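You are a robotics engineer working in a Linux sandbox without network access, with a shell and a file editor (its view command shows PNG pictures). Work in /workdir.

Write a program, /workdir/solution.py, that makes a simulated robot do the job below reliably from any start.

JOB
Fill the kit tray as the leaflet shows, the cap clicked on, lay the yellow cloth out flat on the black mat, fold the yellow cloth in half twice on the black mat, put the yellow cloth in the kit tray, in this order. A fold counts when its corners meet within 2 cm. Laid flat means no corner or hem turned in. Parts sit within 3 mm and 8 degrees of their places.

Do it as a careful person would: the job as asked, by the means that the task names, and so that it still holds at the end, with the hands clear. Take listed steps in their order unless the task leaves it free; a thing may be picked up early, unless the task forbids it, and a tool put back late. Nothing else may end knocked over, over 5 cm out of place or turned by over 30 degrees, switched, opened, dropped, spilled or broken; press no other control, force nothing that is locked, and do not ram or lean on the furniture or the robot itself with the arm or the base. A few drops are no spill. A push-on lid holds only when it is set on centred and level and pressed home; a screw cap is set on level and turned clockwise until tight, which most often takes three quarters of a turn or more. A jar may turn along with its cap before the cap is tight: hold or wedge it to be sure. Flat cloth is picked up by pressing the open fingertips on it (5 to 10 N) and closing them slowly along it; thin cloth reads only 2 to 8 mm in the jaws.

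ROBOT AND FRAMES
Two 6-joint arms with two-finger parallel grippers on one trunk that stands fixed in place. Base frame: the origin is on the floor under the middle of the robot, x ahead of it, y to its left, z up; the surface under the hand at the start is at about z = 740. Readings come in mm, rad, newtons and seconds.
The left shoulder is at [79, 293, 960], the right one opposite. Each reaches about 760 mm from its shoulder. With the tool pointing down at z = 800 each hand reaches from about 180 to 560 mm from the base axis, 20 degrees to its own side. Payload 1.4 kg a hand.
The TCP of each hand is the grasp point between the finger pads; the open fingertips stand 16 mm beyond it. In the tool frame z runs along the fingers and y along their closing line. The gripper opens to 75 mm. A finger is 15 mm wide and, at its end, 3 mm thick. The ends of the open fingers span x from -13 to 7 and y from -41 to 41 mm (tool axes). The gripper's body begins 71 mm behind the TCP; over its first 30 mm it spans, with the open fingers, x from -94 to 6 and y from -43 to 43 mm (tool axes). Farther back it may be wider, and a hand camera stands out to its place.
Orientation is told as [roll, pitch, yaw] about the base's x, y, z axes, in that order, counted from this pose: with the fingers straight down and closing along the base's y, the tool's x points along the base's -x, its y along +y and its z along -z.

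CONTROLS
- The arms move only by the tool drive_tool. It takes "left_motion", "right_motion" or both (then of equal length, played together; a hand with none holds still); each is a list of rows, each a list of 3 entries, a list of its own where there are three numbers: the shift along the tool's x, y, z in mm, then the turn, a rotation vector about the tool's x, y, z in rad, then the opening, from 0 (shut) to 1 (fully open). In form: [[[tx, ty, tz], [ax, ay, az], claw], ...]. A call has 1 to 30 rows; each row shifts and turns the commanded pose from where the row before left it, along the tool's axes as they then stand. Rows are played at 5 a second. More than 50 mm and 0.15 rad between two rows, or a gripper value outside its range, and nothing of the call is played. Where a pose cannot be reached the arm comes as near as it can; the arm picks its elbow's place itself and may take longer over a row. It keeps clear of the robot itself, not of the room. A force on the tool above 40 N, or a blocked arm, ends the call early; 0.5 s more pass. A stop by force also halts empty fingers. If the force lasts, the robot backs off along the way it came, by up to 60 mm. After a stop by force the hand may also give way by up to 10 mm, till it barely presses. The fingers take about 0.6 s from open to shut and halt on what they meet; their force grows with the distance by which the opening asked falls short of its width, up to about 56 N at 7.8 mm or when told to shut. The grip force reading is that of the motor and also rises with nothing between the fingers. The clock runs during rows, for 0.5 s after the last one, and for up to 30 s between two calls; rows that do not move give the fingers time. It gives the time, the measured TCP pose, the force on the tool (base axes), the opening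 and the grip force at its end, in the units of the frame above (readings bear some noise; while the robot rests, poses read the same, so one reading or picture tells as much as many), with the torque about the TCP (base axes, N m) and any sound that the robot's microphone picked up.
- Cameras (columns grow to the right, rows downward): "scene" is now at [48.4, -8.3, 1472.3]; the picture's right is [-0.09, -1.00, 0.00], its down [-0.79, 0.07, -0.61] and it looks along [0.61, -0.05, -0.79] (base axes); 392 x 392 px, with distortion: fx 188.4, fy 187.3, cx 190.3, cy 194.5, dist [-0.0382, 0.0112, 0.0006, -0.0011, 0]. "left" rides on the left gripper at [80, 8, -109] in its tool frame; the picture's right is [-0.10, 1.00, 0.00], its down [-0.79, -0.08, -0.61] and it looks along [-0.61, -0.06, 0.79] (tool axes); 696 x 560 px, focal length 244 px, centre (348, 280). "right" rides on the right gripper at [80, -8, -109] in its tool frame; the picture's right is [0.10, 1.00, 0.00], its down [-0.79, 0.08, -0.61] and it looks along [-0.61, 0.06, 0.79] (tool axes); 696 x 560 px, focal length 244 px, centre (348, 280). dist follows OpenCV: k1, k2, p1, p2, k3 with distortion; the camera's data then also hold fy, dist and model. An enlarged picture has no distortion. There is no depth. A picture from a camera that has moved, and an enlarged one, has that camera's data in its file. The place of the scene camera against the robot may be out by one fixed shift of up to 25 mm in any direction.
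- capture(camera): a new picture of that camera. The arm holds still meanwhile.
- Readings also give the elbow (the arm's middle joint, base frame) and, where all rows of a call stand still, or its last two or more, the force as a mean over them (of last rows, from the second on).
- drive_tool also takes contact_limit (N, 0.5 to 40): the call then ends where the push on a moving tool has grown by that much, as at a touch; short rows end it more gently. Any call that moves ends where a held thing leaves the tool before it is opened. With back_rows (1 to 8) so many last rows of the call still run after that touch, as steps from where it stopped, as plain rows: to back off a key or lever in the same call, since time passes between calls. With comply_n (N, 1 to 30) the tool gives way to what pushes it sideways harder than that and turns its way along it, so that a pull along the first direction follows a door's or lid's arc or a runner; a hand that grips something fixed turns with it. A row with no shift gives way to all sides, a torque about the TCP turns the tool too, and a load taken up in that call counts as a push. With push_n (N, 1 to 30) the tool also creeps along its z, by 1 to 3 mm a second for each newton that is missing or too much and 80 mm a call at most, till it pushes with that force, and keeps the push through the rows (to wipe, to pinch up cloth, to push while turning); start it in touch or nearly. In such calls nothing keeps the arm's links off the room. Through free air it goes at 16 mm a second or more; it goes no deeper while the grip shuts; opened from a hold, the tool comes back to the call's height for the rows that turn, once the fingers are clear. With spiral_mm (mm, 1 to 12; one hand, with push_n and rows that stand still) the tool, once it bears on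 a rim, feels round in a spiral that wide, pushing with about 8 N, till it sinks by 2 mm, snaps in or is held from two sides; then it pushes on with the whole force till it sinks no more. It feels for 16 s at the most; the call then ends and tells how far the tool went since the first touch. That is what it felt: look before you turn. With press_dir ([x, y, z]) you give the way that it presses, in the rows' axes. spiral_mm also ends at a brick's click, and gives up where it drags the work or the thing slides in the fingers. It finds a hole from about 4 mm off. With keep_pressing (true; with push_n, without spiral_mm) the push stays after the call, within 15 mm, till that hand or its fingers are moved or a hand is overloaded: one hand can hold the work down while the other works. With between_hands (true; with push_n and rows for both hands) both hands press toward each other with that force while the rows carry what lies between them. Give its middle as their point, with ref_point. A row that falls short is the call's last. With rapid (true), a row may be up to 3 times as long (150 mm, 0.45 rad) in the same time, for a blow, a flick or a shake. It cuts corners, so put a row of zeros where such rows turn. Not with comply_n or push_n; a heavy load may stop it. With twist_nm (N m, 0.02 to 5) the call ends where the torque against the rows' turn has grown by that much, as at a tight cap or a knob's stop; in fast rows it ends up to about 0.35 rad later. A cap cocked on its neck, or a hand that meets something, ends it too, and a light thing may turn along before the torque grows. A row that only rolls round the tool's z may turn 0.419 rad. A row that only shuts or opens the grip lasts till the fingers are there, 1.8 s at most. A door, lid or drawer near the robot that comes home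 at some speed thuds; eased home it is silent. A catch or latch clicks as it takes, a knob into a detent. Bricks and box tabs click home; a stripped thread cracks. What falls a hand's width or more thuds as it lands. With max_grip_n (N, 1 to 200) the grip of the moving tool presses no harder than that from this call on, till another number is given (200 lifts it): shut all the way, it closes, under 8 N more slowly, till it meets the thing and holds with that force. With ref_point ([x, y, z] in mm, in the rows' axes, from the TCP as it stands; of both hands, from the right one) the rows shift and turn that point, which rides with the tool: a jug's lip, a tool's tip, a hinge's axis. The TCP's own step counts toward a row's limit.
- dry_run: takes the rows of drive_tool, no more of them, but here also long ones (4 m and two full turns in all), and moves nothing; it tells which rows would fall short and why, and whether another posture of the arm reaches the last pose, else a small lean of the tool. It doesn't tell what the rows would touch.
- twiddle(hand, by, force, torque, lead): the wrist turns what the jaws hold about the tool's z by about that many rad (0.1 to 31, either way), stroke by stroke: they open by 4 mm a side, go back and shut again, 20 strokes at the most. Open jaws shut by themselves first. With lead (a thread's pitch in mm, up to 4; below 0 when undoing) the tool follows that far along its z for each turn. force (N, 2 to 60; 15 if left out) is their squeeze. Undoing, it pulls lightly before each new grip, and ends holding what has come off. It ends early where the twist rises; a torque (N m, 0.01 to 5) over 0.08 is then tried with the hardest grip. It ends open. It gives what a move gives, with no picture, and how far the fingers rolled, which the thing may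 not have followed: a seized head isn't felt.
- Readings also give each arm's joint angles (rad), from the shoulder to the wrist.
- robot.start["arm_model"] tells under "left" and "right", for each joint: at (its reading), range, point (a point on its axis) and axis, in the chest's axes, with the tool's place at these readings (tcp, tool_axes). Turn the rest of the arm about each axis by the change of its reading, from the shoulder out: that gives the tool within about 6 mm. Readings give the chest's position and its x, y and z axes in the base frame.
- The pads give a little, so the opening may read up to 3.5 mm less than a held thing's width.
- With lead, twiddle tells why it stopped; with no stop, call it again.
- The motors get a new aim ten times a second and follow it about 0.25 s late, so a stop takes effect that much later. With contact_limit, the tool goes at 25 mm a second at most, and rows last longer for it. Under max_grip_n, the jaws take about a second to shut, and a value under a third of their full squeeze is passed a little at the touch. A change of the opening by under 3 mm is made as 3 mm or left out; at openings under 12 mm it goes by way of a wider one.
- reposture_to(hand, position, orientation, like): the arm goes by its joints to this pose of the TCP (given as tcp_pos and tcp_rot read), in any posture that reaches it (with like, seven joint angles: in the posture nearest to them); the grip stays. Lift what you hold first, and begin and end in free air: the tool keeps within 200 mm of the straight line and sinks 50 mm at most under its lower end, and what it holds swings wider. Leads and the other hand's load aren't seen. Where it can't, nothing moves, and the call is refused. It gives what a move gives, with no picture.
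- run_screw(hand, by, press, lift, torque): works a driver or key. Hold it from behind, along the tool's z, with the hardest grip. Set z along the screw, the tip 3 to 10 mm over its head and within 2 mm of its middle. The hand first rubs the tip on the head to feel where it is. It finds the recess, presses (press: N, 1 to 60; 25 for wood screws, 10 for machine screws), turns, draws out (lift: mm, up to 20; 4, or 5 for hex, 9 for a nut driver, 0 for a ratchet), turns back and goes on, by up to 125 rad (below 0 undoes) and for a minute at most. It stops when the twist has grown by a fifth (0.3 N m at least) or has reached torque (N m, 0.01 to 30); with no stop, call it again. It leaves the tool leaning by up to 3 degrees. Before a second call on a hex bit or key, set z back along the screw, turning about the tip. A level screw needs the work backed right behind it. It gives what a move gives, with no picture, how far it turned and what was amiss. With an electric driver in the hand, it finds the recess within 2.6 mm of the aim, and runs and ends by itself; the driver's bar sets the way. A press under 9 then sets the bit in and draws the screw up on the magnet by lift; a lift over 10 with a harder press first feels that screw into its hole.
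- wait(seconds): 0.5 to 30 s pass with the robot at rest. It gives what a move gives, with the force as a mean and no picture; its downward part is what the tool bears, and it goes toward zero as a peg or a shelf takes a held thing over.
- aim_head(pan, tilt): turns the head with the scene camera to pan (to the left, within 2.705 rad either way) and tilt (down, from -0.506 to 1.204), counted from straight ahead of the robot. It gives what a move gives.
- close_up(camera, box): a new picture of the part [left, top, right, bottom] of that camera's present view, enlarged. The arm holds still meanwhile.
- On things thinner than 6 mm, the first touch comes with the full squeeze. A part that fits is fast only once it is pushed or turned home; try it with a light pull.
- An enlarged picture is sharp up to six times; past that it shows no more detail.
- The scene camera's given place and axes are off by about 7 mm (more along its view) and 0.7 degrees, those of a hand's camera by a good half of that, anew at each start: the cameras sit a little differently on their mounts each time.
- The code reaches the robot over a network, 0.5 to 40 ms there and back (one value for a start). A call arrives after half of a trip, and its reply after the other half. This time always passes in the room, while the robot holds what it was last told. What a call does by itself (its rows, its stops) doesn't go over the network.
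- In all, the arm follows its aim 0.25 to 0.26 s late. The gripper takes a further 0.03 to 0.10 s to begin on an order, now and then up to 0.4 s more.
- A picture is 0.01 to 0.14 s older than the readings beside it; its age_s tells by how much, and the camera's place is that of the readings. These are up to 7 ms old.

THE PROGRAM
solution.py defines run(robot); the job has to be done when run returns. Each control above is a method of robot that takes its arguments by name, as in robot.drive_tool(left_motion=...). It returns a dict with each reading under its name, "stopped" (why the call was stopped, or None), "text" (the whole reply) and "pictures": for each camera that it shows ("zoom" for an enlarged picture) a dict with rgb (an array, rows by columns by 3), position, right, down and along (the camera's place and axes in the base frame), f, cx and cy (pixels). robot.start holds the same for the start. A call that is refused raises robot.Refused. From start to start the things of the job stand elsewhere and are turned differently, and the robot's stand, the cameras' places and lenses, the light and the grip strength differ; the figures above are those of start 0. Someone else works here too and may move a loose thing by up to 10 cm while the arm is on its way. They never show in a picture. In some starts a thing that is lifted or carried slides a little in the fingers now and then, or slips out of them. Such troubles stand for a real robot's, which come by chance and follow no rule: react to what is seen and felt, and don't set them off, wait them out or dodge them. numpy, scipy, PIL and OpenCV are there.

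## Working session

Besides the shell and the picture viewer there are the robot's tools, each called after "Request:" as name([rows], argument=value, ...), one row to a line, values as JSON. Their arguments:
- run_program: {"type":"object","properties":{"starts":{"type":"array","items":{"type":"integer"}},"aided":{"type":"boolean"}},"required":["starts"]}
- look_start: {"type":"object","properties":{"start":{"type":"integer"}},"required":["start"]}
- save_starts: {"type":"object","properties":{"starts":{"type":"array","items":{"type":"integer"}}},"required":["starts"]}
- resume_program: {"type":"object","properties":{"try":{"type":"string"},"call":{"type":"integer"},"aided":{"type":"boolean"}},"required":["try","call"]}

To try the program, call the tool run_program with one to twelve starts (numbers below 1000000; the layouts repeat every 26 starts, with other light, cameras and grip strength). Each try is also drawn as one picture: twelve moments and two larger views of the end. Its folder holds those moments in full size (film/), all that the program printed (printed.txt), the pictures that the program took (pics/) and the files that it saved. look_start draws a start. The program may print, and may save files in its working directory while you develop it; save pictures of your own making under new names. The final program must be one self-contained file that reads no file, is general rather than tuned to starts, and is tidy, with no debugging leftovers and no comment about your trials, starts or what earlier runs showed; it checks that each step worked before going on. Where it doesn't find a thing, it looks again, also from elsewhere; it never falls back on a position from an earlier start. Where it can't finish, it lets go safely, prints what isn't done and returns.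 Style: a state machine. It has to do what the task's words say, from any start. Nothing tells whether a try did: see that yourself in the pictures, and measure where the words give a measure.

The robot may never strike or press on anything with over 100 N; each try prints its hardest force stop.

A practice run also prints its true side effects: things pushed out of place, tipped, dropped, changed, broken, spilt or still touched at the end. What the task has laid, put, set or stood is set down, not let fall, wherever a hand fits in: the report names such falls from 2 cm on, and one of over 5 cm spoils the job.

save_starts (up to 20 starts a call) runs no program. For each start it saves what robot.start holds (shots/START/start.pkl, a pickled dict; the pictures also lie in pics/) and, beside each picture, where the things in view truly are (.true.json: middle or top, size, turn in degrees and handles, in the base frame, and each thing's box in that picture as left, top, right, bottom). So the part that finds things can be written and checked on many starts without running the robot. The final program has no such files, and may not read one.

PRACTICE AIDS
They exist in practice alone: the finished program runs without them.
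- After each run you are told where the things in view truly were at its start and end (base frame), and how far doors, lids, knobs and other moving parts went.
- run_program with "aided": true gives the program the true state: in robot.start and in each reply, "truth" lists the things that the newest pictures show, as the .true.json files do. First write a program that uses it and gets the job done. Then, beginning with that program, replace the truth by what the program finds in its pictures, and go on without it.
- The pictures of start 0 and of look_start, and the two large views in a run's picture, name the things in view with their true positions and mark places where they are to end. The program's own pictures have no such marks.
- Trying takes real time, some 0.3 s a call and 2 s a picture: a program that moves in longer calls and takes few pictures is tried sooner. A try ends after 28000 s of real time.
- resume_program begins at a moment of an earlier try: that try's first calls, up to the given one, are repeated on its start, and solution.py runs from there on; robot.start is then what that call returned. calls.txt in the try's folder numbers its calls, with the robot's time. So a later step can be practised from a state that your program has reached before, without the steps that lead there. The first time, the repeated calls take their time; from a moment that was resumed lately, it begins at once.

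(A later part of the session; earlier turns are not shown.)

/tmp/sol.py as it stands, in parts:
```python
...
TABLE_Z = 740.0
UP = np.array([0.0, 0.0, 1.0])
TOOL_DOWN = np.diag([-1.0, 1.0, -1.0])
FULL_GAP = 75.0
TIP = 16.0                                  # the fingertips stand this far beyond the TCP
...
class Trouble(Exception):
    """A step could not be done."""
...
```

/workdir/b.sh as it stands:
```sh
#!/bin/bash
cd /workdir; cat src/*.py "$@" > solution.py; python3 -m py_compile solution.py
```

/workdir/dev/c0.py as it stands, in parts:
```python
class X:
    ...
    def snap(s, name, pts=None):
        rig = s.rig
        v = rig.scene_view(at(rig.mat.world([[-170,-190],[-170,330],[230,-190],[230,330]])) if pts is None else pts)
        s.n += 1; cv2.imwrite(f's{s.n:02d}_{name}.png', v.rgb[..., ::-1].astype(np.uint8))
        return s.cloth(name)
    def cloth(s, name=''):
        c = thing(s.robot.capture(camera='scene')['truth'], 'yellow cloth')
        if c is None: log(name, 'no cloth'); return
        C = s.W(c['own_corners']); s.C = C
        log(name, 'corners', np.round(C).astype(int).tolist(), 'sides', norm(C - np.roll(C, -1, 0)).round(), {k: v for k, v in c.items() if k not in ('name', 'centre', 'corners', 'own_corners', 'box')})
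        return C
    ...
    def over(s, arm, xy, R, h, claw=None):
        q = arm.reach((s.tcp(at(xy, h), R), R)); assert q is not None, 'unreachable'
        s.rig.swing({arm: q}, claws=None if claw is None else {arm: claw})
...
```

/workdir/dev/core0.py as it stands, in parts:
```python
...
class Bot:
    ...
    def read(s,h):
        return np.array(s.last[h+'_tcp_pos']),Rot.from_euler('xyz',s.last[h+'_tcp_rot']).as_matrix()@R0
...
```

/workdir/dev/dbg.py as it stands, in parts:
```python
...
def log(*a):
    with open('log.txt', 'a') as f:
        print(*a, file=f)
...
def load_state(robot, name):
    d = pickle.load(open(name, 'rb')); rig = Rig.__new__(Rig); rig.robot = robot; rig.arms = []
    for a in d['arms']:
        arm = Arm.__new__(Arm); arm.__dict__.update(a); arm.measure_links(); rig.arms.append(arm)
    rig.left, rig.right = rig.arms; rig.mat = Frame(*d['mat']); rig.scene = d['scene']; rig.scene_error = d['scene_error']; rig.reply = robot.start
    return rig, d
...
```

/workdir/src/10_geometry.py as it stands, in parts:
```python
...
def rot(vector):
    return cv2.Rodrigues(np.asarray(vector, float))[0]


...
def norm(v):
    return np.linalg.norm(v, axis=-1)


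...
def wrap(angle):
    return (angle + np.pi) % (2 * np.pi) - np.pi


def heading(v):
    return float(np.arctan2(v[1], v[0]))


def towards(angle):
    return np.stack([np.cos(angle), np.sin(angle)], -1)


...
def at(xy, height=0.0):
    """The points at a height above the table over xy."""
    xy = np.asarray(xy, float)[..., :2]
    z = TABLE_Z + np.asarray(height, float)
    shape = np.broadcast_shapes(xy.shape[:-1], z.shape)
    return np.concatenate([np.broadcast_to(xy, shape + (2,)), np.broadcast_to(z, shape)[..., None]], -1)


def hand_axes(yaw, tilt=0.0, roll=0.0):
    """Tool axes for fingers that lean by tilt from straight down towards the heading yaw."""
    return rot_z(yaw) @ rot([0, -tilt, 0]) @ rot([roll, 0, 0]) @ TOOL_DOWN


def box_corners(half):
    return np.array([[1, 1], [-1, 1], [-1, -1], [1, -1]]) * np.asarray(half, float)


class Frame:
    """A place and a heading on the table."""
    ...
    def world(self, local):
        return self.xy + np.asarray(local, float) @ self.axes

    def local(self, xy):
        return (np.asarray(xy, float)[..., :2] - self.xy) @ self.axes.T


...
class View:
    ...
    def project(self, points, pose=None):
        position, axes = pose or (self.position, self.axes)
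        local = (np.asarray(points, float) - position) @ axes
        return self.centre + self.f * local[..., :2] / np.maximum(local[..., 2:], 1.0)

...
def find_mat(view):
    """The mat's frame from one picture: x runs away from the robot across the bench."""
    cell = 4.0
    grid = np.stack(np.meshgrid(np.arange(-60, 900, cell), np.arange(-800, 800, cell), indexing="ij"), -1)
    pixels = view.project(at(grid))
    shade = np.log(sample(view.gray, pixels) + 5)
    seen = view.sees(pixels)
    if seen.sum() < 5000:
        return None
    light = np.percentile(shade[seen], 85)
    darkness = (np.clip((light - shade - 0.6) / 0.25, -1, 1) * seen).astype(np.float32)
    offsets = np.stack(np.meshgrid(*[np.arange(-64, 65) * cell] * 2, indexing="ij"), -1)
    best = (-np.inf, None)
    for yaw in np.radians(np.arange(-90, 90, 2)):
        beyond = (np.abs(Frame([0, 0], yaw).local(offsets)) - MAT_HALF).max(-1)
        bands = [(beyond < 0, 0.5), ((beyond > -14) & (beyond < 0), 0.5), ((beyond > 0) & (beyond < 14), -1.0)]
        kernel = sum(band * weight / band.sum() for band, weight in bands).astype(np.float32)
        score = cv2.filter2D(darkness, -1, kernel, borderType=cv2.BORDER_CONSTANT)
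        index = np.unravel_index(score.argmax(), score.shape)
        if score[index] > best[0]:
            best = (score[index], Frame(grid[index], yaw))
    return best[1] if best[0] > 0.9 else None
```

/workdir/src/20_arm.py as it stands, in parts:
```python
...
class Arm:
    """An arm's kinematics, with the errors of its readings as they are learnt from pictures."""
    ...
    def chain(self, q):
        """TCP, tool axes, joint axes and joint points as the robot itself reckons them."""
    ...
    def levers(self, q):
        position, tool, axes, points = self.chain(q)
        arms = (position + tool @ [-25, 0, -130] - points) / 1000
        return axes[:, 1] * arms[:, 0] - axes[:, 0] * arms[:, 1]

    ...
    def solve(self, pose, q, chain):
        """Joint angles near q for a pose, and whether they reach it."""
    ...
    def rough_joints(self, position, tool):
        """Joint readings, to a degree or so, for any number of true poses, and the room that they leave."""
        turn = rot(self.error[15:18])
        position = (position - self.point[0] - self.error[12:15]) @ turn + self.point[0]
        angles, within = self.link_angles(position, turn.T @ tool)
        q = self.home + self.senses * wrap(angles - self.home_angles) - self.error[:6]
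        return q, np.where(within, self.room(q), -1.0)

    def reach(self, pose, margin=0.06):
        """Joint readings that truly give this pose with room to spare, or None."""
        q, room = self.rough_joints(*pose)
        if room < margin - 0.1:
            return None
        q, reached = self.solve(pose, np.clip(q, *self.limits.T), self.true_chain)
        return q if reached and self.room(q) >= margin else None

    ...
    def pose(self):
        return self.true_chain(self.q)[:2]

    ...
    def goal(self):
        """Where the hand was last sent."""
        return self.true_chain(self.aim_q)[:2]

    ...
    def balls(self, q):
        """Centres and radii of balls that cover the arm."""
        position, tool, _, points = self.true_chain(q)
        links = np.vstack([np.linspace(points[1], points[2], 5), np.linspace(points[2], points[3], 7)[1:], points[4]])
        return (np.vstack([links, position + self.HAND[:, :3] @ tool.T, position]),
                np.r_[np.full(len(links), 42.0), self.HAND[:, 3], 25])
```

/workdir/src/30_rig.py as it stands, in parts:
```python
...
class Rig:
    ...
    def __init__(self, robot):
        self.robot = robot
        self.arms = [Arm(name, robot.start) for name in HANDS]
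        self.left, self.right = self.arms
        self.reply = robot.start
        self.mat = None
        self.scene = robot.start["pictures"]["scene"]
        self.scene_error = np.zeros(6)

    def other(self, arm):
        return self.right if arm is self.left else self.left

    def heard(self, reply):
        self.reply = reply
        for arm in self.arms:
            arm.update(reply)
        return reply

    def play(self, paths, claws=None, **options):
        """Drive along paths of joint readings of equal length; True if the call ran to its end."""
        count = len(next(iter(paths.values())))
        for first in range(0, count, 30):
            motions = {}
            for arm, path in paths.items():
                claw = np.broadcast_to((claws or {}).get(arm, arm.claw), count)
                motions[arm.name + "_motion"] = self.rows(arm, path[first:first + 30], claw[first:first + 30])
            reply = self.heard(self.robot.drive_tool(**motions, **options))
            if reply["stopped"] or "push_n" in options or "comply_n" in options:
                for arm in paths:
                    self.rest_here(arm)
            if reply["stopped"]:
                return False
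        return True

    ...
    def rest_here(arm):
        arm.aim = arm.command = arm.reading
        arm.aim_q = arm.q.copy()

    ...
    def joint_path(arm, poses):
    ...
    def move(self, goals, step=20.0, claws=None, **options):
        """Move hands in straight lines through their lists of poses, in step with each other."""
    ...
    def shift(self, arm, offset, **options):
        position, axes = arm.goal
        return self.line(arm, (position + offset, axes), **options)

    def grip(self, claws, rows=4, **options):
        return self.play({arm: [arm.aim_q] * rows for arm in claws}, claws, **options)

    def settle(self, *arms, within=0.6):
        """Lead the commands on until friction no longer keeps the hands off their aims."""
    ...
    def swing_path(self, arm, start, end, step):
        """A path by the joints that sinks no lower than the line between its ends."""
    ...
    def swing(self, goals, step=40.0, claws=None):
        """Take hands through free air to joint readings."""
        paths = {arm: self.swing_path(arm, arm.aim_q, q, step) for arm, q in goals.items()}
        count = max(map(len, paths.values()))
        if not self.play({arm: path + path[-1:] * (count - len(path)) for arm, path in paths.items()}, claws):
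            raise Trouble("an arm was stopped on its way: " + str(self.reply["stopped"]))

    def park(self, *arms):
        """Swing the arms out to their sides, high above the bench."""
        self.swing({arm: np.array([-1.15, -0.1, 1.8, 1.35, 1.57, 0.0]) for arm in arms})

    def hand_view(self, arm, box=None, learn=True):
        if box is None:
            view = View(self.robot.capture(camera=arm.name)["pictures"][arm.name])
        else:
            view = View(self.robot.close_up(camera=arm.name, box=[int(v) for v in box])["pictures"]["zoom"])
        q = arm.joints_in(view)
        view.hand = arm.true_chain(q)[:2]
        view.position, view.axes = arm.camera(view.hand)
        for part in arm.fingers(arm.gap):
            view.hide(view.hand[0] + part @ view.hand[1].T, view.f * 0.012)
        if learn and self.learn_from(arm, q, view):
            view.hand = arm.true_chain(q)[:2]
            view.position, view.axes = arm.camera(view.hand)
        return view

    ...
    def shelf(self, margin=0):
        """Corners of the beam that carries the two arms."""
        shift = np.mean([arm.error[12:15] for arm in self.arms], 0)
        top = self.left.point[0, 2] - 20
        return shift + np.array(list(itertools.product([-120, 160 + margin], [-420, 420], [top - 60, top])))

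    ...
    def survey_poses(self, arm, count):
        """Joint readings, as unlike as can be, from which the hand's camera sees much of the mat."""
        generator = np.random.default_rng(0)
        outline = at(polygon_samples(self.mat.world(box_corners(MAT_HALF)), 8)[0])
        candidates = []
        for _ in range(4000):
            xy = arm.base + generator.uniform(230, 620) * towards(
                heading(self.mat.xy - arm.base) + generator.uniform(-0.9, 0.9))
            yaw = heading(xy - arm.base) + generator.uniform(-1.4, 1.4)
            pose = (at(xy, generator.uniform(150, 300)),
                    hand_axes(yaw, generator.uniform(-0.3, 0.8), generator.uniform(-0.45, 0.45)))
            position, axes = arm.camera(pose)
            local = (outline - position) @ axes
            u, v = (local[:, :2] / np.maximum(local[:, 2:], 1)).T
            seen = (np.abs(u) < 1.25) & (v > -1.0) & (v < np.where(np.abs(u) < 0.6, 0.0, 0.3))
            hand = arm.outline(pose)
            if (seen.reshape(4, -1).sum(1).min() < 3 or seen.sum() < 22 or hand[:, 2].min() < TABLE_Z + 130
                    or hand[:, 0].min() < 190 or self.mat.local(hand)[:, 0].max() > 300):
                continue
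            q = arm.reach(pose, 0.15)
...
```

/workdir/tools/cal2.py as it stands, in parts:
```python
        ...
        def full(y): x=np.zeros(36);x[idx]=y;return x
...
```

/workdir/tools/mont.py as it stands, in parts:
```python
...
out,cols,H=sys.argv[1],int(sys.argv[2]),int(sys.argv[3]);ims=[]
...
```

```bash
cd /workdir; python3 - <<'E'
s=open('src/10_geometry.py').read()
old=s[s.index('def hand_axes'):s.index('def box_corners')]
new='''def hand_axes(yaw, tilt=0.0, lean=None):
    """Tool axes for a hand that faces the heading yaw and tilts its fingers from straight down towards lean."""
    yaw, tilt, lean = np.broadcast_arrays(yaw, tilt, yaw if lean is None else lean)
    angles = np.stack([lean, -tilt, yaw - lean], -1).reshape(-1, 3)
    return Rotation.from_euler("ZYZ", angles).as_matrix().reshape(yaw.shape + (3, 3)) @ TOOL_DOWN


def grid(*ranges):
    """All combinations of the values, as one flat array for each range."""
    return [values.ravel() for values in np.meshgrid(*ranges, indexing="ij")]


'''
s=s.replace(old,new)
s=s.replace("    grid = np.stack(np.meshgrid(np.arange(-60, 900, cell)","    cells = np.stack(np.meshgrid(np.arange(-60, 900, cell)").replace("view.project(at(grid))","view.project(at(cells))").replace("Frame(grid[index], yaw)","Frame(cells[index], yaw)")
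open('src/10_geometry.py','w').write(s)
s=open('src/20_arm.py').read()
s=s.replace("np.r_[np.full(len(links), 42.0), self.HAND[:, 3], 25])","np.r_[np.full(len(links) - 1, 42.0), 50, self.HAND[:, 3], 25])")
open('src/20_arm.py','w').write(s)
s=open('src/30_rig.py').read()
s=s.replace('''            pose = (at(xy, generator.uniform(150, 300)),
                    hand_axes(yaw, generator.uniform(-0.3, 0.8), generator.uniform(-0.45, 0.45)))
''','''            pose = (at(xy, generator.uniform(150, 300)),
                    hand_axes(yaw, generator.uniform(-0.3, 0.8)) @ rot([generator.uniform(-0.45, 0.45), 0, 0]))
''')
s=s.replace('''        self.scene_error = np.zeros(6)

''','''        self.scene_error = np.zeros(6)
        self.obstacles = {}

''',1)
s=s.replace('''            if reply["stopped"] or "push_n" in options or "comply_n" in options:
                for arm in paths:
                    self.rest_here(arm)
            if reply["stopped"]:
                return False
''','''            short = "out of reach" in reply["text"] and any(norm(arm.reading[0] - arm.aim[0]) > 25 for arm in paths)
            if reply["stopped"] or short or "push_n" in options or "comply_n" in options:
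                for arm in paths:
                    self.rest_here(arm)
            if reply["stopped"] or short:
                return False
''')
s=s.replace('''    def hand_view(self''','''    def clearance(self, positions, axes, ignore=()):
        """For any number of hand poses, how far the hand keeps from the bench, the beam and what stands about."""
        centres = positions[..., None, :] + Arm.HAND[:, :3] @ np.swapaxes(axes, -1, -2)
        beam = self.shelf().max(0)
        gaps = [centres[..., 2] - TABLE_Z, norm(np.maximum(centres - beam, 0)[..., ::2])]
        for name, (frame, half, height) in self.obstacles.items():
            if name not in ignore:
                beyond = np.concatenate([np.abs(frame.local(centres)) - half, centres[..., 2:] - TABLE_Z - height], -1)
                gaps.append(norm(np.maximum(beyond, 0)))
        return (np.min(gaps, 0) - Arm.HAND[:, 3]).min(-1)

    def allows(self, arm, positions, axes, room=0.12, clear=12.0, ignore=()):
        return (arm.rough_joints(positions, axes)[1] > room) & (self.clearance(positions, axes, ignore) > clear)

    def apart(self, left, right):
        """The gap between the two arms at these joint readings."""
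        (a, a_radii), (b, b_radii) = self.left.balls(left), self.right.balls(right)
        return (norm(a[:, None] - b) - a_radii[:, None] - b_radii).min()

    def hand_view(self''')
open('src/30_rig.py','w').write(s)
E
sed -i 's/rig.reply = robot.start$/rig.reply = robot.start; rig.obstacles = {}/' dev/dbg.py
cat > src/60_cloth_moves.py <<'E'

# ---------------------------------------------------------------- handling cloth

PINCH_GAP = 30.0


def tcp_for(tips, axes):
    """The TCP that puts the lowest point of the fingertips at tips."""
    return tips - axes @ [-3.0, 0.0, TIP] + UP * 10 * np.abs(axes[..., 2, :1])


class ClothHands:
    """Pinches cloth and carries it along paths of the fingertips."""

    def __init__(self, rig):
        self.rig = rig
        self.yaw = {}

    def tip(self, arm):
        position, axes = arm.goal
        return position - tcp_for(np.zeros(3), axes)

    def postures(self, arm, xy, closing=None, height=0.0):
        """Ways to pinch at xy as (cost, yaw, axes, joints), the best first; closing is the wished line."""
        turn, tilt = grid(np.arange(-1.8, 1.81, 0.15), np.arange(-0.2, 0.95, 0.1))
        yaw = heading(xy - arm.base) + turn
        axes = hand_axes(yaw, tilt)
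        good = np.all([self.rig.allows(arm, tcp_for(at(xy, height + h), axes), axes) for h in (0, 60)], 0)
        cost = np.abs(tilt) + 0.25 * turn ** 2
        if closing is not None:
            cost = cost + 0.6 * np.abs(towards(yaw) @ closing)
        best = {}
        for i in sorted(np.flatnonzero(good), key=cost.__getitem__):
            best.setdefault(turn[i], i)
        joints = arm.rough_joints(tcp_for(at(xy, height), axes), axes)[0]
        return [(cost[i], yaw[i], axes[i], joints[i]) for i in best.values()]

    def plan(self, spots, closings=None):
        """The cost and the postures for pinching at {arm: xy}, or None."""
        options = [self.postures(arm, xy, (closings or {}).get(arm)) for arm, xy in spots.items()]
        choices = sorted(itertools.product(*options), key=lambda choice: sum(way[0] for way in choice))
        for choice in choices[:150]:
            ways = dict(zip(spots, choice))
            if len(ways) == 1 or self.rig.apart(ways[self.rig.left][3], ways[self.rig.right][3]) > 25:
                return sum(way[0] for way in choice), ways
        return None

    def pinch(self, spots, ways, push=6.0, opening=PINCH_GAP):
        """Pinch the cloth at {arm: xy}; True if every hand holds it."""
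        rig = self.rig

        def poses(height):
            return {arm: (tcp_for(at(xy, height), ways[arm][2]), ways[arm][2]) for arm, xy in spots.items()}

        rig.swing({arm: rig.joint_path(arm, [pose])[0] for arm, pose in poses(60).items()},
                  claws=dict.fromkeys(spots, opening / FULL_GAP))
        rig.move({arm: [pose] for arm, pose in poses(14).items()})
        rig.settle(*spots, within=1.5)
        rig.move({arm: [pose] for arm, pose in poses(3).items()}, step=6)
        for arm in spots:
            self.yaw[arm] = ways[arm][1]
            press = {"push_n": push, "press_dir": (-arm.goal[1][2]).tolist()}
            rig.play({arm: [arm.aim_q] * 5}, **press)
            for _ in range(4):
                claws = np.arange(min(arm.gap, opening), -4, -4.0)[1:].clip(0) / FULL_GAP
                if rig.play({arm: [arm.aim_q] * (len(claws) + 1)}, {arm: np.r_[claws, 0]}, **press):
                    break
        return self.holds(*spots)

    def holds(self, *arms):
        return all(0.8 < arm.gap < 20 for arm in arms)

    def carry_axes(self, arm, tip, yaw, before):
        """The hand's axes at a point of a path: facing yaw and upright as far as its reach lets it."""
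        turn, tilt, lean = grid(np.arange(-1.6, 1.61, 0.2), np.arange(-0.2, 1.35, 0.1), [-0.5, 0, 0.5])
        axes = hand_axes(yaw + turn, tilt, heading(tip[:2] - arm.base) + lean)
        change = np.arccos(np.clip((np.sum(axes * before, (1, 2)) - 1) / 2, -1, 1))
        cost = np.abs(turn) + 0.5 * np.abs(tilt) + 0.05 * np.abs(lean) + 0.5 * change ** 2
        good = self.rig.allows(arm, tcp_for(tip, axes), axes, 0.16)
        if not good.any():
            raise Trouble(f"the {arm.name} hand cannot reach {np.round(tip)}")
        return axes[good][cost[good].argmin()]

    def carry(self, paths, turn=0.0, step=20.0, **options):
        """Take the fingertips along {arm: points} while the hands turn about the vertical."""
        points = np.array([[self.tip(arm)] + list(path) for arm, path in paths.items()])
        way = np.r_[0, np.cumsum(norm(np.diff(points, axis=1)).max(0) + 1e-6)]
        marks = np.concatenate([np.linspace(a, b, int((b - a) / 50) + 2)[1:] for a, b in zip(way, way[1:])])
        goals = {}
        for arm, path in zip(paths, points):
            axes, goals[arm] = arm.goal[1], []
            for mark in marks:
                tip = np.array([np.interp(mark, way, values) for values in path.T])
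                axes = self.carry_axes(arm, tip, self.yaw[arm] + turn * mark / way[-1], axes)
                goals[arm].append((tcp_for(tip, axes), axes))
            self.yaw[arm] += turn
        return self.rig.move(goals, step, **options)

    def let_go(self, *arms, opening=PINCH_GAP):
        self.rig.grip(dict.fromkeys(arms, opening / FULL_GAP), 3)
        self.carry({arm: [self.tip(arm) + UP * 70] for arm in arms})
E
cat > dev/c1.py <<'E'
def two(x, pl, pr, cl=None, cr=None):
    rig = x.rig; l, r = rig.arms; H = x.H
    spots = {l: np.array(pl, float), r: np.array(pr, float)}
    plan = H.plan(spots, {l: cl, r: cr}); log('plan', plan and (plan[0], [w[1] for w in plan[1].values()]))
    ok = H.pinch(spots, plan[1]); log('pinch', ok, l.gap, r.gap, H.tip(l), H.tip(r))
def lay(x, width, name, height=270):
    rig = x.rig; l, r = rig.arms; H = x.H; M = rig.mat
    line = H.tip(l)[:2] - H.tip(r)[:2]; turn = wrap(M.yaw + np.pi / 2 - heading(line))
    P = lambda f, h: {a: at(M.world([f, 20 + a.side * width / 2]), h) for a in (l, r)}
    path = lambda *ps: {a: [p[a] for p in ps] for a in (l, r)}
    H.carry({a: [H.tip(a) + UP * 50, P(120, height)[a]] for a in (l, r)}, turn); x.snap(name + 'up'); log(l.gap, r.gap, l.force, r.force)
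    H.carry(path(P(150, height - 20), P(-80, 25), P(-110, 6))); x.cloth('laid')
    H.let_go(l, r); rig.park(l, r); return x.snap(name)
def run(robot):
    x = X(robot, '/workdir/runs/009_start14/state.pkl'); rig = x.rig; l, r = rig.arms; l.claw = .5; x.H = ClothHands(rig)
    two(x, [480, -32], [412, -192]); lay(x, 175, 'a')
E
./b.sh dev/dbg.py dev/c0.py dev/c1.py
cat > show.sh <<'E'
#!/bin/bash
cd /workdir; d=$(ls -d runs/* | tail -1); echo $d $(tail -1 $d/calls.txt); cat $d/log.txt | sed 's/np.float64//g'; python3 tools/mont.py view/a.png ${1:-4} ${2:-340} $d/s[0-9]*.png
E
chmod +x show.sh
```

```text
(no output)
```

Request:
resume_program(try="runs/012_start14", call=98, aided=true)

```text
start 14: the program ran to its end; ended at 176 s after 23 calls; force stops 0; side effects: none; picture: runs/018_start14/film.png
truly, at the start (base frame, mm): screen spray middle [640.0, -219.0, 784.0], turned -47.0 degrees; dust brush middle [585.0, -173.0, 776.0], turned 101.0 degrees; swab tube middle [591.0, -88.0, 773.0], turned 122.0 degrees; spray cap middle [489.0, -113.0, 753.0], turned 57.0 degrees; yellow cloth middle [362.0, 198.0, 759.0], its own corners [[320.0, 298.0, 741.0], [368.0, 220.0, 741.0], [449.0, 172.0, 757.0], [278.0, 156.0, 741.0]], 30% lying open; black mat top [422.0, -135.0, 740.0], turned -90.0 degrees; kit tray top [545.0, 154.0, 744.0], turned -90.0 degrees; kit tray middle [545.0, 185.0, 755.0], turned -90.0 degrees; thumb nut middle [555.0, -355.0, 745.0], turned -90.0 degrees; thumb nut middle [607.0, -355.0, 745.0], turned -90.0 degrees; face plate middle [635.0, -470.0, 755.0], turned -90.0 degrees; panel rest middle [635.0, -470.0, 746.0], turned -90.0 degrees
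truly, at the end (base frame, mm): screen spray middle [640.0, -219.0, 784.0], turned -47.0 degrees; dust brush middle [585.0, -173.0, 776.0], turned 101.0 degrees; swab tube middle [591.0, -88.0, 773.0], turned 122.0 degrees; spray cap middle [360.0, -435.0, 753.0], turned 42.0 degrees; yellow cloth middle [401.0, -109.0, 747.0], its own corners [[535.0, -194.0, 742.0], [398.0, -218.0, 757.0], [322.0, -18.0, 754.0], [401.0, 7.0, 743.0]], 55% lying open; black mat top [422.0, -135.0, 740.0], turned -90.0 degrees; kit tray top [545.0, 154.0, 744.0], turned -90.0 degrees
```

```bash
cd /workdir; ./show.sh
```

```text
runs/018_start14 121 176.0 s capture
plan ((0.3056250000000001), [(-0.6687908884804933), (0.1476205655732768)])
pinch True 1.9 1.8 [492.52 -46.94 742.01] [ 414.98 -185.28  742.41]
aup corners [[547, -193, 771], [554, -195, 977], [497, -18, 967], [465, 31, 817]] sides [206. 186. 161. 243.] {'top_z': 1003.0, 'lies_open': 0.17}
1.9 1.8 [-4.9  2.8 -3.2] [1.4 0.6 0. ]
laid corners [[533, -171, 742], [387, -200, 770], [336, -23, 789], [399, 30, 742]] sides [151. 185.  95. 242.] {'top_z': 806.0, 'lies_open': 0.51}
a corners [[533, -171, 742], [396, -195, 757], [320, 5, 754], [399, 30, 743]] sides [140. 214.  84. 242.] {'top_z': 768.0, 'lies_open': 0.55}
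```

View /workdir/view/a.png

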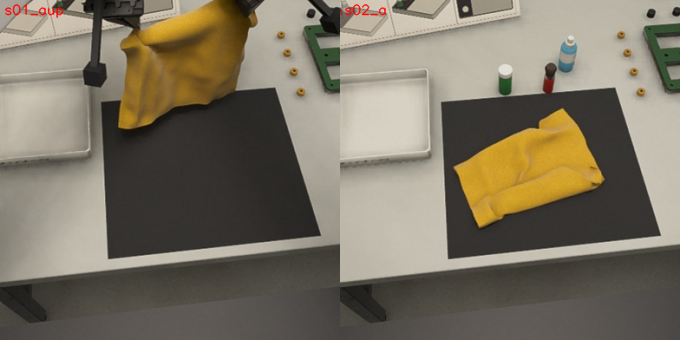

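```bash
cd /workdir; cut -c1-330 runs/018_start14/spy.txt | sed -n 2,16p
```

```text
2 142.5 drive_tool {'left_motion': 27, 'right_motion': 27}  left joints allow a turn about the tool's z of: [2.094, -1.92] | right joints allow a turn about the tool's z of: [2.094, -2.094] [[479.7, -60.2, 823.5], 30.1, [-9.8, 7.4, 0.0], [405.4, -214.0, 809.3], 30.0, [-0.9, -1.0, 0.1]]
3 143.7 drive_tool {'left_motion': 3, 'right_motion': 3}  left joints allow a turn about the tool's z of: [2.094, -1.92] | right joints allow a turn about the tool's z of: [2.094, -2.094] [[481.0, -63.1, 780.9], 30.1, [6.5, -4.9, 0.1], [408.0, -213.6, 765.5], 30.0, [-0.4, 0.4, 0.6]]
4 144.5 drive_tool {'left_motion': 1, 'right_motion': 1}  left joints allow a turn about the tool's z of: [2.094, -1.92] | right joints allow a turn about the tool's z of: [2.094, -2.094] [[470.9, -55.9, 764.4], 30.1, [-3.9, 3.8, 0.9], [406.4, -214.2, 765.8], 30.0, [-3.3, -1.4, 1.9]]
5 145.2 drive_tool {'left_motion': 1, 'right_motion': 1}  left joints allow a turn about the tool's z of: [2.094, -1.92] | right joints allow a turn about the tool's z of: [2.094, -2.094] [[469.6, -52.9, 764.6], 30.1, [1.1, 0.2, -0.3], [409.1, -213.9, 768.6], 30.0, [-4.8, -1.6, -0.3]]
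6 146.1 drive_tool {'left_motion': 1}  left joints allow a turn about the tool's z of: [2.094, -1.92] [[469.1, -54.6, 768.7], 30.1, [8.0, -6.5, -1.7]]
7 146.8 drive_tool {'left_motion': 1}  left joints allow a turn about the tool's z of: [2.094, -1.92] [[470.9, -53.8, 769.9], 30.1, [4.1, -2.9, -0.6]]
8 147.5 drive_tool {'left_motion': 1}  left joints allow a turn about the tool's z of: [2.094, -1.92] [[472.1, -56.7, 771.9], 30.1, [5.7, -4.4, -0.4]]
9 148.5 drive_tool {'left_motion': 2, 'right_motion': 2}  left joints allow a turn about the tool's z of: [2.094, -1.92] | right joints allow a turn about the tool's z of: [2.094, -2.094] [[473.9, -58.1, 767.8], 30.1, [-2.3, 2.3, 0.0], [410.2, -213.5, 760.5], 30.0, [-2.3, -1.0, 1.9]]
10 150.0 drive_tool {'left_motion': 5, 'push_n': 6.0}  left joints allow a turn about the tool's z of: [2.094, -1.92] [[476.7, -60.7, 762.3], 30.1, [-1.8, 1.5, 2.0]]
11 153.3 drive_tool {'left_motion': 9, 'push_n': 6.0}  left joints allow a turn about the tool's z of: [2.094, -1.92] [[483.3, -70.3, 759.7], 1.9, [1.1, -1.8, 7.2]]
12 154.9 drive_tool {'right_motion': 5, 'push_n': 6.0}  right joints allow a turn about the tool's z of: [2.094, -0.349] [[412.1, -213.1, 758.6], 30.0, [-2.4, -1.6, 6.6]]
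13 158.6 drive_tool {'right_motion': 9, 'push_n': 6.0}  right joints allow a turn about the tool's z of: [2.094, -0.349] [[412.7, -208.0, 757.0], 1.8, [1.9, 1.1, 9.6]]
14 163.7 drive_tool {'left_motion': 22, 'right_motion': 22}  left joints allow a turn about the tool's z of: [2.618, -1.571] | right joints allow a turn about the tool's z of: [2.618, -1.571] [[529.8, -32.5, 992.2], 1.9, [-4.9, 2.8, -3.2], [534.2, -199.6, 1000.5], 1.8, [1.4, 0.6, 0.0]]
15 None close_up {'camera': 'scene', 'box': [114, 138, 268, 292]}   []
16 None capture {'camera': 'scene'}   []
```

```bash
cd /workdir; cat > dev/c2.py <<'E'
def run(robot):
    x = X(robot, '/workdir/runs/009_start14/state.pkl'); rig = x.rig; l, r = rig.arms; D = []
    def rec(a, tag):
        qc = a.solve(a.command, a.q, a.chain)[0]; p, R, ax, pts = a.chain(a.q)
        J = np.vstack([np.cross(ax, (p - pts) / 1000).T, ax.T]); w = np.r_[a.force, rig.reply[a.name + '_moment']]
        tau = J.T @ w; D.append((tag, a.q.copy(), qc, w, J))
        log(tag, 'tip', a.pose[0] + a.pose[1] @ [-3, 0, TIP], 'cmd-read', a.command[0] - a.reading[0], 'dq mrad', 1000 * (qc - a.q), 'tau', -tau, 'F', a.force)
    for a, xy, tilt in ((l, [300, 150], 0), (l, [450, -40], .3), (l, [520, -130], .6)):
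        xy = np.array(xy, float); R = hand_axes(heading(xy - a.base), tilt)
        x.over(a, xy, R, 60, claw=.4); rec(a, 'over')
        rig.line(a, (tcp_for(at(xy, 14), R), R)); rec(a, 'h14')
        for h in (8, 2, -4, -10, -16, -22):
            rig.line(a, (tcp_for(at(xy, h), R), R), step=3); rec(a, h)
        rig.line(a, (tcp_for(at(xy, 20), R), R)); rec(a, 'up')
        rig.line(a, (tcp_for(at(xy, 80), R), R)); rec(a, 'up')
    pickle.dump(D, open('k.pkl', 'wb'))
E
./b.sh dev/dbg.py dev/c0.py dev/c2.py
```

```text
(no output)
```

Request:
resume_program(try="runs/014_start14", call=130, aided=true)

```text
start 14: the program crashed; ended at 206 s after 21 calls; force stops 0; side effects: none; picture: runs/019_start14/film.png
truly, at the start (base frame, mm): screen spray middle [640.0, -219.0, 784.0], turned -47.0 degrees; dust brush middle [585.0, -173.0, 776.0], turned 101.0 degrees; swab tube middle [591.0, -88.0, 773.0], turned 122.0 degrees; spray cap middle [489.0, -113.0, 753.0], turned 57.0 degrees; yellow cloth middle [362.0, 198.0, 759.0], its own corners [[320.0, 298.0, 741.0], [368.0, 220.0, 741.0], [449.0, 172.0, 757.0], [278.0, 156.0, 741.0]], 30% lying open; black mat top [422.0, -135.0, 740.0], turned -90.0 degrees; kit tray top [545.0, 154.0, 744.0], turned -90.0 degrees; kit tray middle [545.0, 185.0, 755.0], turned -90.0 degrees; thumb nut middle [555.0, -355.0, 745.0], turned -90.0 degrees; thumb nut middle [607.0, -355.0, 745.0], turned -90.0 degrees; face plate middle [635.0, -470.0, 755.0], turned -90.0 degrees; panel rest middle [635.0, -470.0, 746.0], turned -90.0 degrees
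truly, at the end (base frame, mm): screen spray middle [640.0, -219.0, 784.0], turned -47.0 degrees; dust brush middle [585.0, -173.0, 776.0], turned 101.0 degrees; spray cap middle [360.0, -435.0, 753.0], turned 42.0 degrees; yellow cloth middle [350.0, -213.0, 750.0], its own corners [[416.0, -151.0, 741.0], [348.0, -256.0, 741.0], [268.0, -238.0, 743.0], [424.0, -248.0, 749.0]], 39% lying open; black mat top [422.0, -135.0, 740.0], turned -90.0 degrees; kit tray middle [545.0, 185.0, 755.0], turned -90.0 degrees; thumb nut middle [555.0, -355.0, 745.0], turned -90.0 degrees; thumb nut middle [607.0, -355.0, 745.0], turned -90.0 degrees; thumb nut middle [659.0, -355.0, 745.0], turned -90.0 degrees; thumb nut middle [711.0, -355.0, 745.0], turned -90.0 degrees; care kit leaflet middle [855.0, 77.0, 873.0], turned -81.0 degrees
Traceback (most recent call last):
  File "solution.py", line 1033, in run
    x.over(a, xy, R, 60, claw=.4); rec(a, 'over')
    ~~~~~~^^^^^^^^^^^^^^^^^^^^^^^
  File "solution.py", line 988, in over
    q = arm.reach((s.tcp(at(xy, h), R), R)); assert q is not None, 'unreachable'
                                                    ^^^^^^^^^^^^^
AssertionError: unreachable
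```

```bash
cd /workdir; d=$(ls -d runs/* | tail -1); cat $d/log.txt | tr -s ' '
```

```text
over tip [299.57 150.66 797.94] cmd-read [ 0.42 -0.61 2.06] dq mrad [ 0.07 -6.09 -1.49 3.28 -1.23 0.7 ] tau [-0.2 0.38 -0.39 -0.64 0.1 0.04] F [-1.9 0.8 2.6]
h14 tip [300.43 150.07 752.85] cmd-read [-0.42 -0.04 1.16] dq mrad [-0. -5.24 2.57 1.12 -1.5 0.63] tau [ 0.18 0.61 0.56 0.08 -0.12 0.03] F [1.1 0. 1.8]
8 tip [299.99 150.59 747.08] cmd-read [-0. -0.55 0.92] dq mrad [ 0.64 -4.35 1.83 -0.92 -1.24 1.28] tau [ 0.05 0.46 -0.05 -0.34 -0.04 0.06] F [-0.4 0.7 2.4]
2 tip [299.98 150.39 742.03] cmd-read [ 0.02 -0.36 -0.02] dq mrad [ 0.02 -0.35 0.49 -1.49 -1.5 0.65] tau [ 0.07 0.98 0.56 -0.01 -0.02 0.02] F [0.3 0.1 3.1]
-4 tip [299.99 150.19 741.63] cmd-read [-0.06 -0.17 -5.66] dq mrad [ -0.3 15.26 4.29 -20.77 -1.5 0.33] tau [ 0.13 1.72 0.33 -0.63 -0.09 0. ] F [-1. 1.2 7.2]
-10 tip [300.09 150.19 741.13] cmd-read [ -0.25 -0.18 -11.2 ] dq mrad [ 0.03 31.32 6.87 -39.31 -1.5 0.67] tau [-0.1 2.76 0.19 -1.26 -0.07 0.07] F [-2.9 2. 12.2]
-16 tip [300. 150.29 740.83] cmd-read [ -0.23 -0.28 -16.94] dq mrad [ 0.26 48.68 8.15 -57.86 -1.51 0.9 ] tau [-0.25 3.85 0.89 -1.27 0. -0. ] F [-2.8 1.1 15.7]
-22 tip [299.92 150.15 740.6 ] cmd-read [ -0.32 -0.09 -22.78] dq mrad [ 0.06 60.54 18.31 -86.82 -1.54 -0.29] tau [-0.11 4.83 1.1 -1.62 -0. 0.08] F [-3. 2.1 19.7]
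up tip [296.23 153.31 752.27] cmd-read [ 3.65 -3.13 7.7 ] dq mrad [ 0.39 -25.65 -3.32 6.09 -1.69 1.1 ] tau [-0.11 -0.42 0.13 0.39 0.05 0.01] F [ 0.6 -0.8 -2.4]
up tip [295.97 153.02 811.09] cmd-read [ 3.92 -2.82 8.89] dq mrad [ -0.34 -20.31 -15.81 15.42 -1.06 -0.65] tau [-0.49 -0.5 0.12 0.53 0.26 -0.08] F [ 0.1 -2.2 -2.8]
over tip [449.35 -38.9 800.36] cmd-read [ 0.65 -1.01 2.62] dq mrad [ 1.85 7.9 -25.96 20.27 0.79 -12.25] tau [ 0.48 -1.52 -2.76 -2.32 -0.09 0.06] F [-6.4 7.3 -0.3]
h14 tip [449.85 -40.47 758.04] cmd-read [ 0.13 0.46 -1.09] dq mrad [ 1.03 5.34 -6.61 4.96 2.68 -12.04] tau [ 0.22 1.01 0.35 -0.18 0.02 -0.03] F [-0.3 0.8 2.4]
8 tip [450.08 -40.94 752.75] cmd-read [-0.1 0.9 -1.81] dq mrad [ 0.76 3.96 -0.95 0.72 3.49 -9.43] tau [ 0.16 0.86 0.49 0.06 -0. 0.02] F [0.4 0.1 1.7]
2 tip [450.43 -41.28 746.68] cmd-read [-0.43 1.24 -1.73] dq mrad [ 0.62 3.91 -1.45 3.28 2.9 -10.45] tau [ 0.36 1.12 1.24 0.73 -0.09 -0.03] F [ 2.8 -1.8 1.1]
-4 tip [450.34 -41.06 744.79] cmd-read [-0.37 0.98 -5.85] dq mrad [ 0.9 11.92 -0.23 -5.91 2.98 -10.18] tau [ 0.67 1.85 0.93 0.03 -0.15 0. ] F [0.7 1. 3.8]
-10 tip [450.26 -41.14 744.5 ] cmd-read [ -0.31 1.02 -11.57] dq mrad [ 0.46 22.03 3.53 -19.9 1.88 -10.6 ] tau [-0.02 2.66 1.21 -0.09 -0.02 -0.03] F [-0.7 0.5 5.7]
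-16 tip [450.36 -41.13 743.9 ] cmd-read [ -0.45 0.96 -16.99] dq mrad [ 0.72 31.62 7.04 -32.96 1.95 -10.34] tau [-0.42 3.62 1.29 -0.55 0.12 -0.09] F [-2.6 1.2 8.5]
-22 tip [450.36 -41.23 743.6 ] cmd-read [ -0.48 1. -22.71] dq mrad [ 0.71 42.1 10.04 -46.41 1.95 -10.35] tau [-0.05 4.21 1.55 -0.55 -0.06 0.01] F [-2.3 2. 9.7]
up tip [445.13 -35.93 745.94] cmd-read [ 4.77 -3.67 16.92] dq mrad [ -0.21 -24.72 -18.42 18.18 -0.01 -10.41] tau [ 0.18 -1.99 -2.19 -1.32 -0.06 0.05] F [-3.8 4.1 -1.9]
up tip [445.81 -35.76 804.35] cmd-read [ 4.01 -3.76 18.45] dq mrad [ 1.13 -21.95 -28.66 20.44 0.94 -9.29] tau [-0.35 -1.61 -1.79 -1.15 0.1 -0.03] F [-4. 2.8 -2. ]
```

```bash
cd /workdir; cat > dev/c2.py <<'E'
def run(robot):
    x = X(robot, '/workdir/runs/009_start14/state.pkl'); rig = x.rig; l, r = rig.arms; D = []
    def rec(a, tag):
        rep = rig.heard(x.robot.wait(seconds=1))
        qc = a.solve(a.command, a.q, a.chain)[0]; p, R, ax, pts = a.chain(a.q)
        J = np.vstack([np.cross(ax, (p - pts) / 1000).T, ax.T]); w = np.r_[a.force, rig.reply[a.name + '_moment']]
        tau = J.T @ w; D.append((tag, a.q.copy(), qc, w, J))
        log(tag, 'tip', (a.pose[0] + a.pose[1] @ [-3, 0, TIP]).round(1), 'c-r', (a.command[0] - a.reading[0]).round(1), 'dq', (1000 * (qc - a.q)).round(), 'tau', -tau, 'F', a.force)
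    a = r; xy = np.array([520., -220]); R = hand_axes(heading(xy - a.base), .2); P = lambda h: (tcp_for(at(xy, h), R), R)
    def probe(tag):
        rig.line(a, P(70)); rec(a, tag + ' up'); rig.line(a, P(30)); rec(a, tag + ' down');  rig.line(a, P(14), step=5); rec(a, tag + ' slow')
    x.over(a, xy, R, 120, claw=.4); rec(a, 'over'); probe('first')
    rig.play({a: [a.aim_q] * 8}, push_n=6, press_dir=(-R[2]).tolist()); log('F', a.force); rec(a, 'pushed'); probe('after push')
    ok = rig.line(a, P(-30), contact_limit=5); log(rig.reply['stopped'], a.force); rec(a, 'stopped'); probe('after stop')
    rig.line(a, P(70)); ok = rig.line(a, P(30), contact_limit=.5); log(rig.reply['stopped'], a.force); rec(a, 'stopped'); probe('after air stop')
    for d in ([30, 0], [-30, 0], [0, 30], [0, -30]):
        rig.shift(a, np.r_[d, 0], step=10); rec(a, d)
E
./b.sh dev/dbg.py dev/c0.py dev/c2.py
```

```text
(no output)
```

Request:
resume_program(try="runs/009_start14", call=41, aided=true)

```text
start 14: the program ran to its end; ended at 115 s after 42 calls; force stops 0; side effects: none; picture: runs/020_start14/film.png
truly, at the start (base frame, mm): screen spray middle [640.0, -219.0, 784.0], turned -47.0 degrees; dust brush middle [585.0, -173.0, 776.0], turned 101.0 degrees; swab tube middle [591.0, -88.0, 773.0], turned 122.0 degrees; spray cap middle [489.0, -113.0, 753.0], turned 57.0 degrees; yellow cloth middle [362.0, 198.0, 759.0], its own corners [[320.0, 298.0, 741.0], [368.0, 220.0, 741.0], [449.0, 172.0, 757.0], [278.0, 156.0, 741.0]], 30% lying open; black mat top [422.0, -135.0, 740.0], turned -90.0 degrees; kit tray top [545.0, 154.0, 744.0], turned -90.0 degrees; kit tray middle [545.0, 185.0, 755.0], turned -90.0 degrees; thumb nut middle [555.0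, -355.0, 745.0], turned -90.0 degrees; thumb nut middle [607.0, -355.0, 745.0], turned -90.0 degrees; face plate middle [635.0, -470.0, 755.0], turned -90.0 degrees; panel rest middle [635.0, -470.0, 746.0], turned -90.0 degrees
truly, at the end (base frame, mm): screen spray middle [640.0, -219.0, 784.0], turned -47.0 degrees; dust brush middle [585.0, -173.0, 776.0], turned 101.0 degrees; swab tube middle [591.0, -88.0, 773.0], turned 122.0 degrees; spray cap middle [489.0, -113.0, 753.0], turned 57.0 degrees; yellow cloth middle [362.0, 198.0, 759.0], its own corners [[320.0, 298.0, 741.0], [368.0, 220.0, 741.0], [449.0, 172.0, 757.0], [278.0, 156.0, 741.0]], 30% lying open; black mat top [422.0, -135.0, 740.0], turned -90.0 degrees; kit tray top [545.0, 154.0, 744.0], turned -90.0 degrees; thumb nut middle [555.0, -355.0, 745.0], turned -90.0 degrees; thumb nut middle [607.0, -355.0, 745.0], turned -90.0 degrees; thumb nut middle [659.0, -355.0, 745.0], turned -90.0 degrees; thumb nut middle [711.0, -355.0, 745.0], turned -90.0 degrees; panel rest middle [635.0, -470.0, 746.0], turned -90.0 degrees; face plate middle [635.0, -470.0, 755.0], turned -90.0 degrees; encoder knob middle [770.0, -440.0, 747.0], turned -90.0 degrees; encoder knob middle [770.0, -500.0, 747.0], turned -90.0 degrees; terminal case middle [635.0, -645.0, 766.0], turned -90.0 degrees
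```

```bash
cd /workdir; d=$(ls -d runs/* | tail -1); cat $d/log.txt | tr -s ' '
```

```text
over tip [ 519.6 -219.5 866.6] c-r [ 0.5 -0.4 -4.5] dq [ 1. 11. -2. -4. 6. -3.] tau [-0. -0.21 -1.05 -1.02 0.06 -0.05] F [-4.1 -0.5 0.3]
first up tip [ 522.5 -219.5 819.7] c-r [-2.4 -0.5 -7.6] dq [ 2. 14. 7. -6. 5. -3.] tau [-0.23 0.55 0.13 -0.18 0.14 -0.09] F [-0.8 0.5 1.5]
first down tip [ 523.4 -219. 780.1] c-r [-3.3 -0.9 -8. ] dq [ 1. 16. 5. -4. 5. -2.] tau [-0.31 0.59 0.51 0.17 0.15 -0.05] F [0.7 0.8 1.1]
first slow tip [ 523.5 -219.1 764.3] c-r [-3.4 -0.9 -8.2] dq [ 1. 15. 7. -7. 5. -2.] tau [ 0.25 0.48 0.17 -0.1 -0.06 -0.01] F [-0.2 -0.5 1.3]
F [ 2.6 -0.7 2.5]
pushed tip [ 524.9 -219.3 742.9] c-r [0. 0.1 0. ] dq [ 0. 0. -0. 0. 0. 0.] tau [-0.42 2.18 1.57 0.43 0.14 -0.07] F [1.6 1.2 4.2]
after push up tip [ 513. -221.2 793.7] c-r [ 6.8 1.2 18.2] dq [ 1. -26. -28. 24. 1. 2.] tau [ 0.02 -0.48 -0.53 -0.24 0.06 -0.06] F [-1.2 -0.1 -0.8]
after push down tip [ 520.3 -220.5 768.2] c-r [-0.3 0.6 3.8] dq [ 2. -6. -5. 12. 2. 4.] tau [-0.05 1.05 0.47 -0.1 0.05 -0.02] F [-0.3 0.1 2.6]
after push slow tip [ 519.5 -220.5 752.5] c-r [0.5 0.5 3.5] dq [ 1. -4. -8. 12. 2. 4.] tau [-0.05 0.81 0.4 -0.02 0.07 -0.02] F [-0.1 0.1 1.9]
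stopped in row 2 (right hand): the force on the tool changed by as much as was asked; the commanded pose now lies on the row's line, as far along as the tool got [-0.1 -0.3 0.7]
stopped tip [ 518.7 -220.1 743.4] c-r [0. 0. 0.] dq [0. 0. 0. 0. 0. 0.] tau [ 0.03 -0.16 -0.27 -0.19 -0.03 0.02] F [-0.7 -0.2 0. ]
after stop up tip [ 515.5 -220.6 801.7] c-r [ 4.3 0.6 10.2] dq [ 1. -14. -16. 11. 3. 4.] tau [ 0.29 -0.98 -0.78 -0.22 -0.08 0.03] F [-1. -0.8 -2. ]
after stop down tip [ 524. -219.2 779.5] c-r [-4. -0.7 -7.4] dq [-0. 13. 7. -3. 2. 4.] tau [ 0.09 0.74 0.3 -0.08 -0.05 0.03] F [-0.4 -0.3 1.8]
after stop slow tip [ 523.8 -219. 763. ] c-r [-3.8 -1. -6.9] dq [-1. 10. 11. -7. 1. 4.] tau [ 0.25 0.75 0.48 0.08 -0.07 0.02] F [ 0.4 -0.5 1.6]
stopped in row 1 (right hand): the force on the tool changed by as much as was asked; the commanded pose now lies on the row's line, as far along as the tool got [3.2 0.6 0.1]
stopped tip [ 519.2 -219.8 800.6] c-r [0.5 0.2 2.3] dq [ 0. 1. -11. 12. 0. 0.] tau [ 0.2 0.78 1.48 1.04 -0.06 0.05] F [4.4 0.1 0.4]
after air stop up tip [ 515.3 -220.5 802.8] c-r [4.6 0.5 9.1] dq [ 1. -9. -21. 14. 2. -1.] tau [-0.17 -0.69 -0.22 0.16 0.09 0. ] F [ 0.6 0.4 -1.8]
after air stop down tip [ 525.2 -219.1 781.1] c-r [-5.1 -0.9 -9. ] dq [-0. 18. 5. 2. 1. -2.] tau [ 0.04 0.68 0.27 -0.09 0. 0.03] F [-0.4 -0.2 1.7]
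after air stop slow tip [ 524.2 -219.2 763.8] c-r [-4.1 -0.8 -7.7] dq [-0. 14. 7. -3. 1. -1.] tau [-0.11 0.2 0.05 -0.07 0.06 -0.01] F [-0.2 0.2 0.6]
[30, 0] tip [ 551.8 -217.9 761.7] c-r [-1.6 -2.1 -5.6] dq [ -3. 19. -14. 12. -1. -8.] tau [ 0.41 -0.32 -1.54 -1.43 -0.16 -0.04] F [-6. -1.5 1.6]
[-30, 0] tip [ 519.2 -219.8 751.5] c-r [ 0.8 -0.2 4.5] dq [ 0. -10. -1. 6. 2. 0.] tau [ 0.2 0.46 1.19 0.91 -0.03 0.01] F [ 3.8 0.1 -0.6]
[0, 30] tip [ 520.5 -190. 757.1] c-r [-0.4 0. -1. ] dq [ 2. 8. -11. 12. 4. -1.] tau [ 0.5 -1.06 -1.69 -1.1 -0.13 0.06] F [-4.2 -2. -0.5]
[0, -30] tip [ 518.7 -219.2 752. ] c-r [ 1.3 -0.9 4. ] dq [-3. -9. -1. 3. -5. -9.] tau [ 0.18 -0.05 0.53 0.54 -0.11 -0.01] F [ 2.2 0. -1.1]
```

```bash
cd /workdir; cat > dev/c2.py <<'E'
def run(robot):
    x = X(robot, '/workdir/runs/009_start14/state.pkl'); rig = x.rig; l, r = rig.arms; D = []
    def rec(a, tag):
        qc = a.solve(a.command, a.q, a.chain)[0]
        log(tag, 'tip', (a.pose[0] + a.pose[1] @ [-3, 0, TIP]).round(1), 'c-r', (a.command[0] - a.reading[0]).round(1), 'dq', (1000 * (qc - a.q)).round(), 'F', a.force, rig.reply['clock'])
    a = r; xy = np.array([520., -220]); R = hand_axes(heading(xy - a.base), .2); P = lambda h: (tcp_for(at(xy, h), R), R)
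    def probe(tag):
        rig.line(a, P(100)); rec(a, tag + ' up'); rig.line(a, P(14)); rec(a, tag + ' down')
    def sync():
        rep = rig.heard(x.robot.reposture_to(hand=a.name, position=a.aim[0].tolist(), orientation=Rotation.from_matrix(a.aim[1] @ TOOL_DOWN).as_euler('xyz').tolist(), like=np.insert(a.aim_q, 2, 0).tolist()))
        a.command = a.aim; rec(a, 'synced')
    x.over(a, xy, R, 120, claw=.4); rec(a, 'over'); rig.line(a, P(14)); probe('first')
    rig.play({a: [a.aim_q] * 8}, push_n=8, press_dir=(-R[2]).tolist()); rec(a, 'pushed')
    rig.line(a, P(70)); rec(a, 'up'); sync(); probe('after sync')
    rig.line(a, P(70)); rec(a, 'up'); sync(); probe('after sync')
    sync(); probe('after sync')
    g = np.random.default_rng(0)
    for a in (r, l):
        for i in range(30):
            while True:
                xy = g.uniform([280, -300], [600, 300]); h = g.uniform(130, 300); R = hand_axes(heading(xy - a.base) + g.uniform(-.8, .8), g.uniform(0, .9))
                q = a.reach((at(xy, h), R), .15)
                if q is not None and rig.clearance(at(xy, h), R) > 30: break
            q0 = a.aim_q.copy(); path = rig.swing_path(a, q0, q, 40); rig.swing({a: q}); D.append((a.name, q - ([q0] + path)[-2], q, a.q.copy(), a.levers(q)))
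            q0 = q; q = q + g.normal(0, .04, 6); rig.swing({a: q}); D.append((a.name, q - q0, q, a.q.copy(), a.levers(q)))
        rig.park(a)
    pickle.dump(D, open('k.pkl', 'wb'))
E
./b.sh dev/dbg.py dev/c0.py dev/c2.py
```

```text
(no output)
```

Request:
resume_program(try="runs/009_start14", call=41, aided=true)

```text
start 14: the program ran to its end; ended at 278 s after 139 calls; force stops 0; side effects: none; picture: runs/021_start14/film.png
truly, at the start (base frame, mm): screen spray middle [640.0, -219.0, 784.0], turned -47.0 degrees; dust brush middle [585.0, -173.0, 776.0], turned 101.0 degrees; swab tube middle [591.0, -88.0, 773.0], turned 122.0 degrees; spray cap middle [489.0, -113.0, 753.0], turned 57.0 degrees; yellow cloth middle [362.0, 198.0, 759.0], its own corners [[320.0, 298.0, 741.0], [368.0, 220.0, 741.0], [449.0, 172.0, 757.0], [278.0, 156.0, 741.0]], 30% lying open; black mat top [422.0, -135.0, 740.0], turned -90.0 degrees; kit tray top [545.0, 154.0, 744.0], turned -90.0 degrees; kit tray middle [545.0, 185.0, 755.0], turned -90.0 degrees; thumb nut middle [555.0, -355.0, 745.0], turned -90.0 degrees; thumb nut middle [607.0, -355.0, 745.0], turned -90.0 degrees; face plate middle [635.0, -470.0, 755.0], turned -90.0 degrees; panel rest middle [635.0, -470.0, 746.0], turned -90.0 degrees
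truly, at the end (base frame, mm): screen spray middle [640.0, -219.0, 784.0], turned -47.0 degrees; dust brush middle [585.0, -173.0, 776.0], turned 101.0 degrees; swab tube middle [591.0, -88.0, 773.0], turned 122.0 degrees; spray cap middle [489.0, -113.0, 753.0], turned 57.0 degrees; yellow cloth middle [362.0, 198.0, 759.0], its own corners [[320.0, 298.0, 741.0], [368.0, 220.0, 741.0], [449.0, 172.0, 757.0], [278.0, 156.0, 741.0]], 30% lying open; black mat top [422.0, -135.0, 740.0], turned -90.0 degrees; kit tray top [545.0, 154.0, 744.0], turned -90.0 degrees
```

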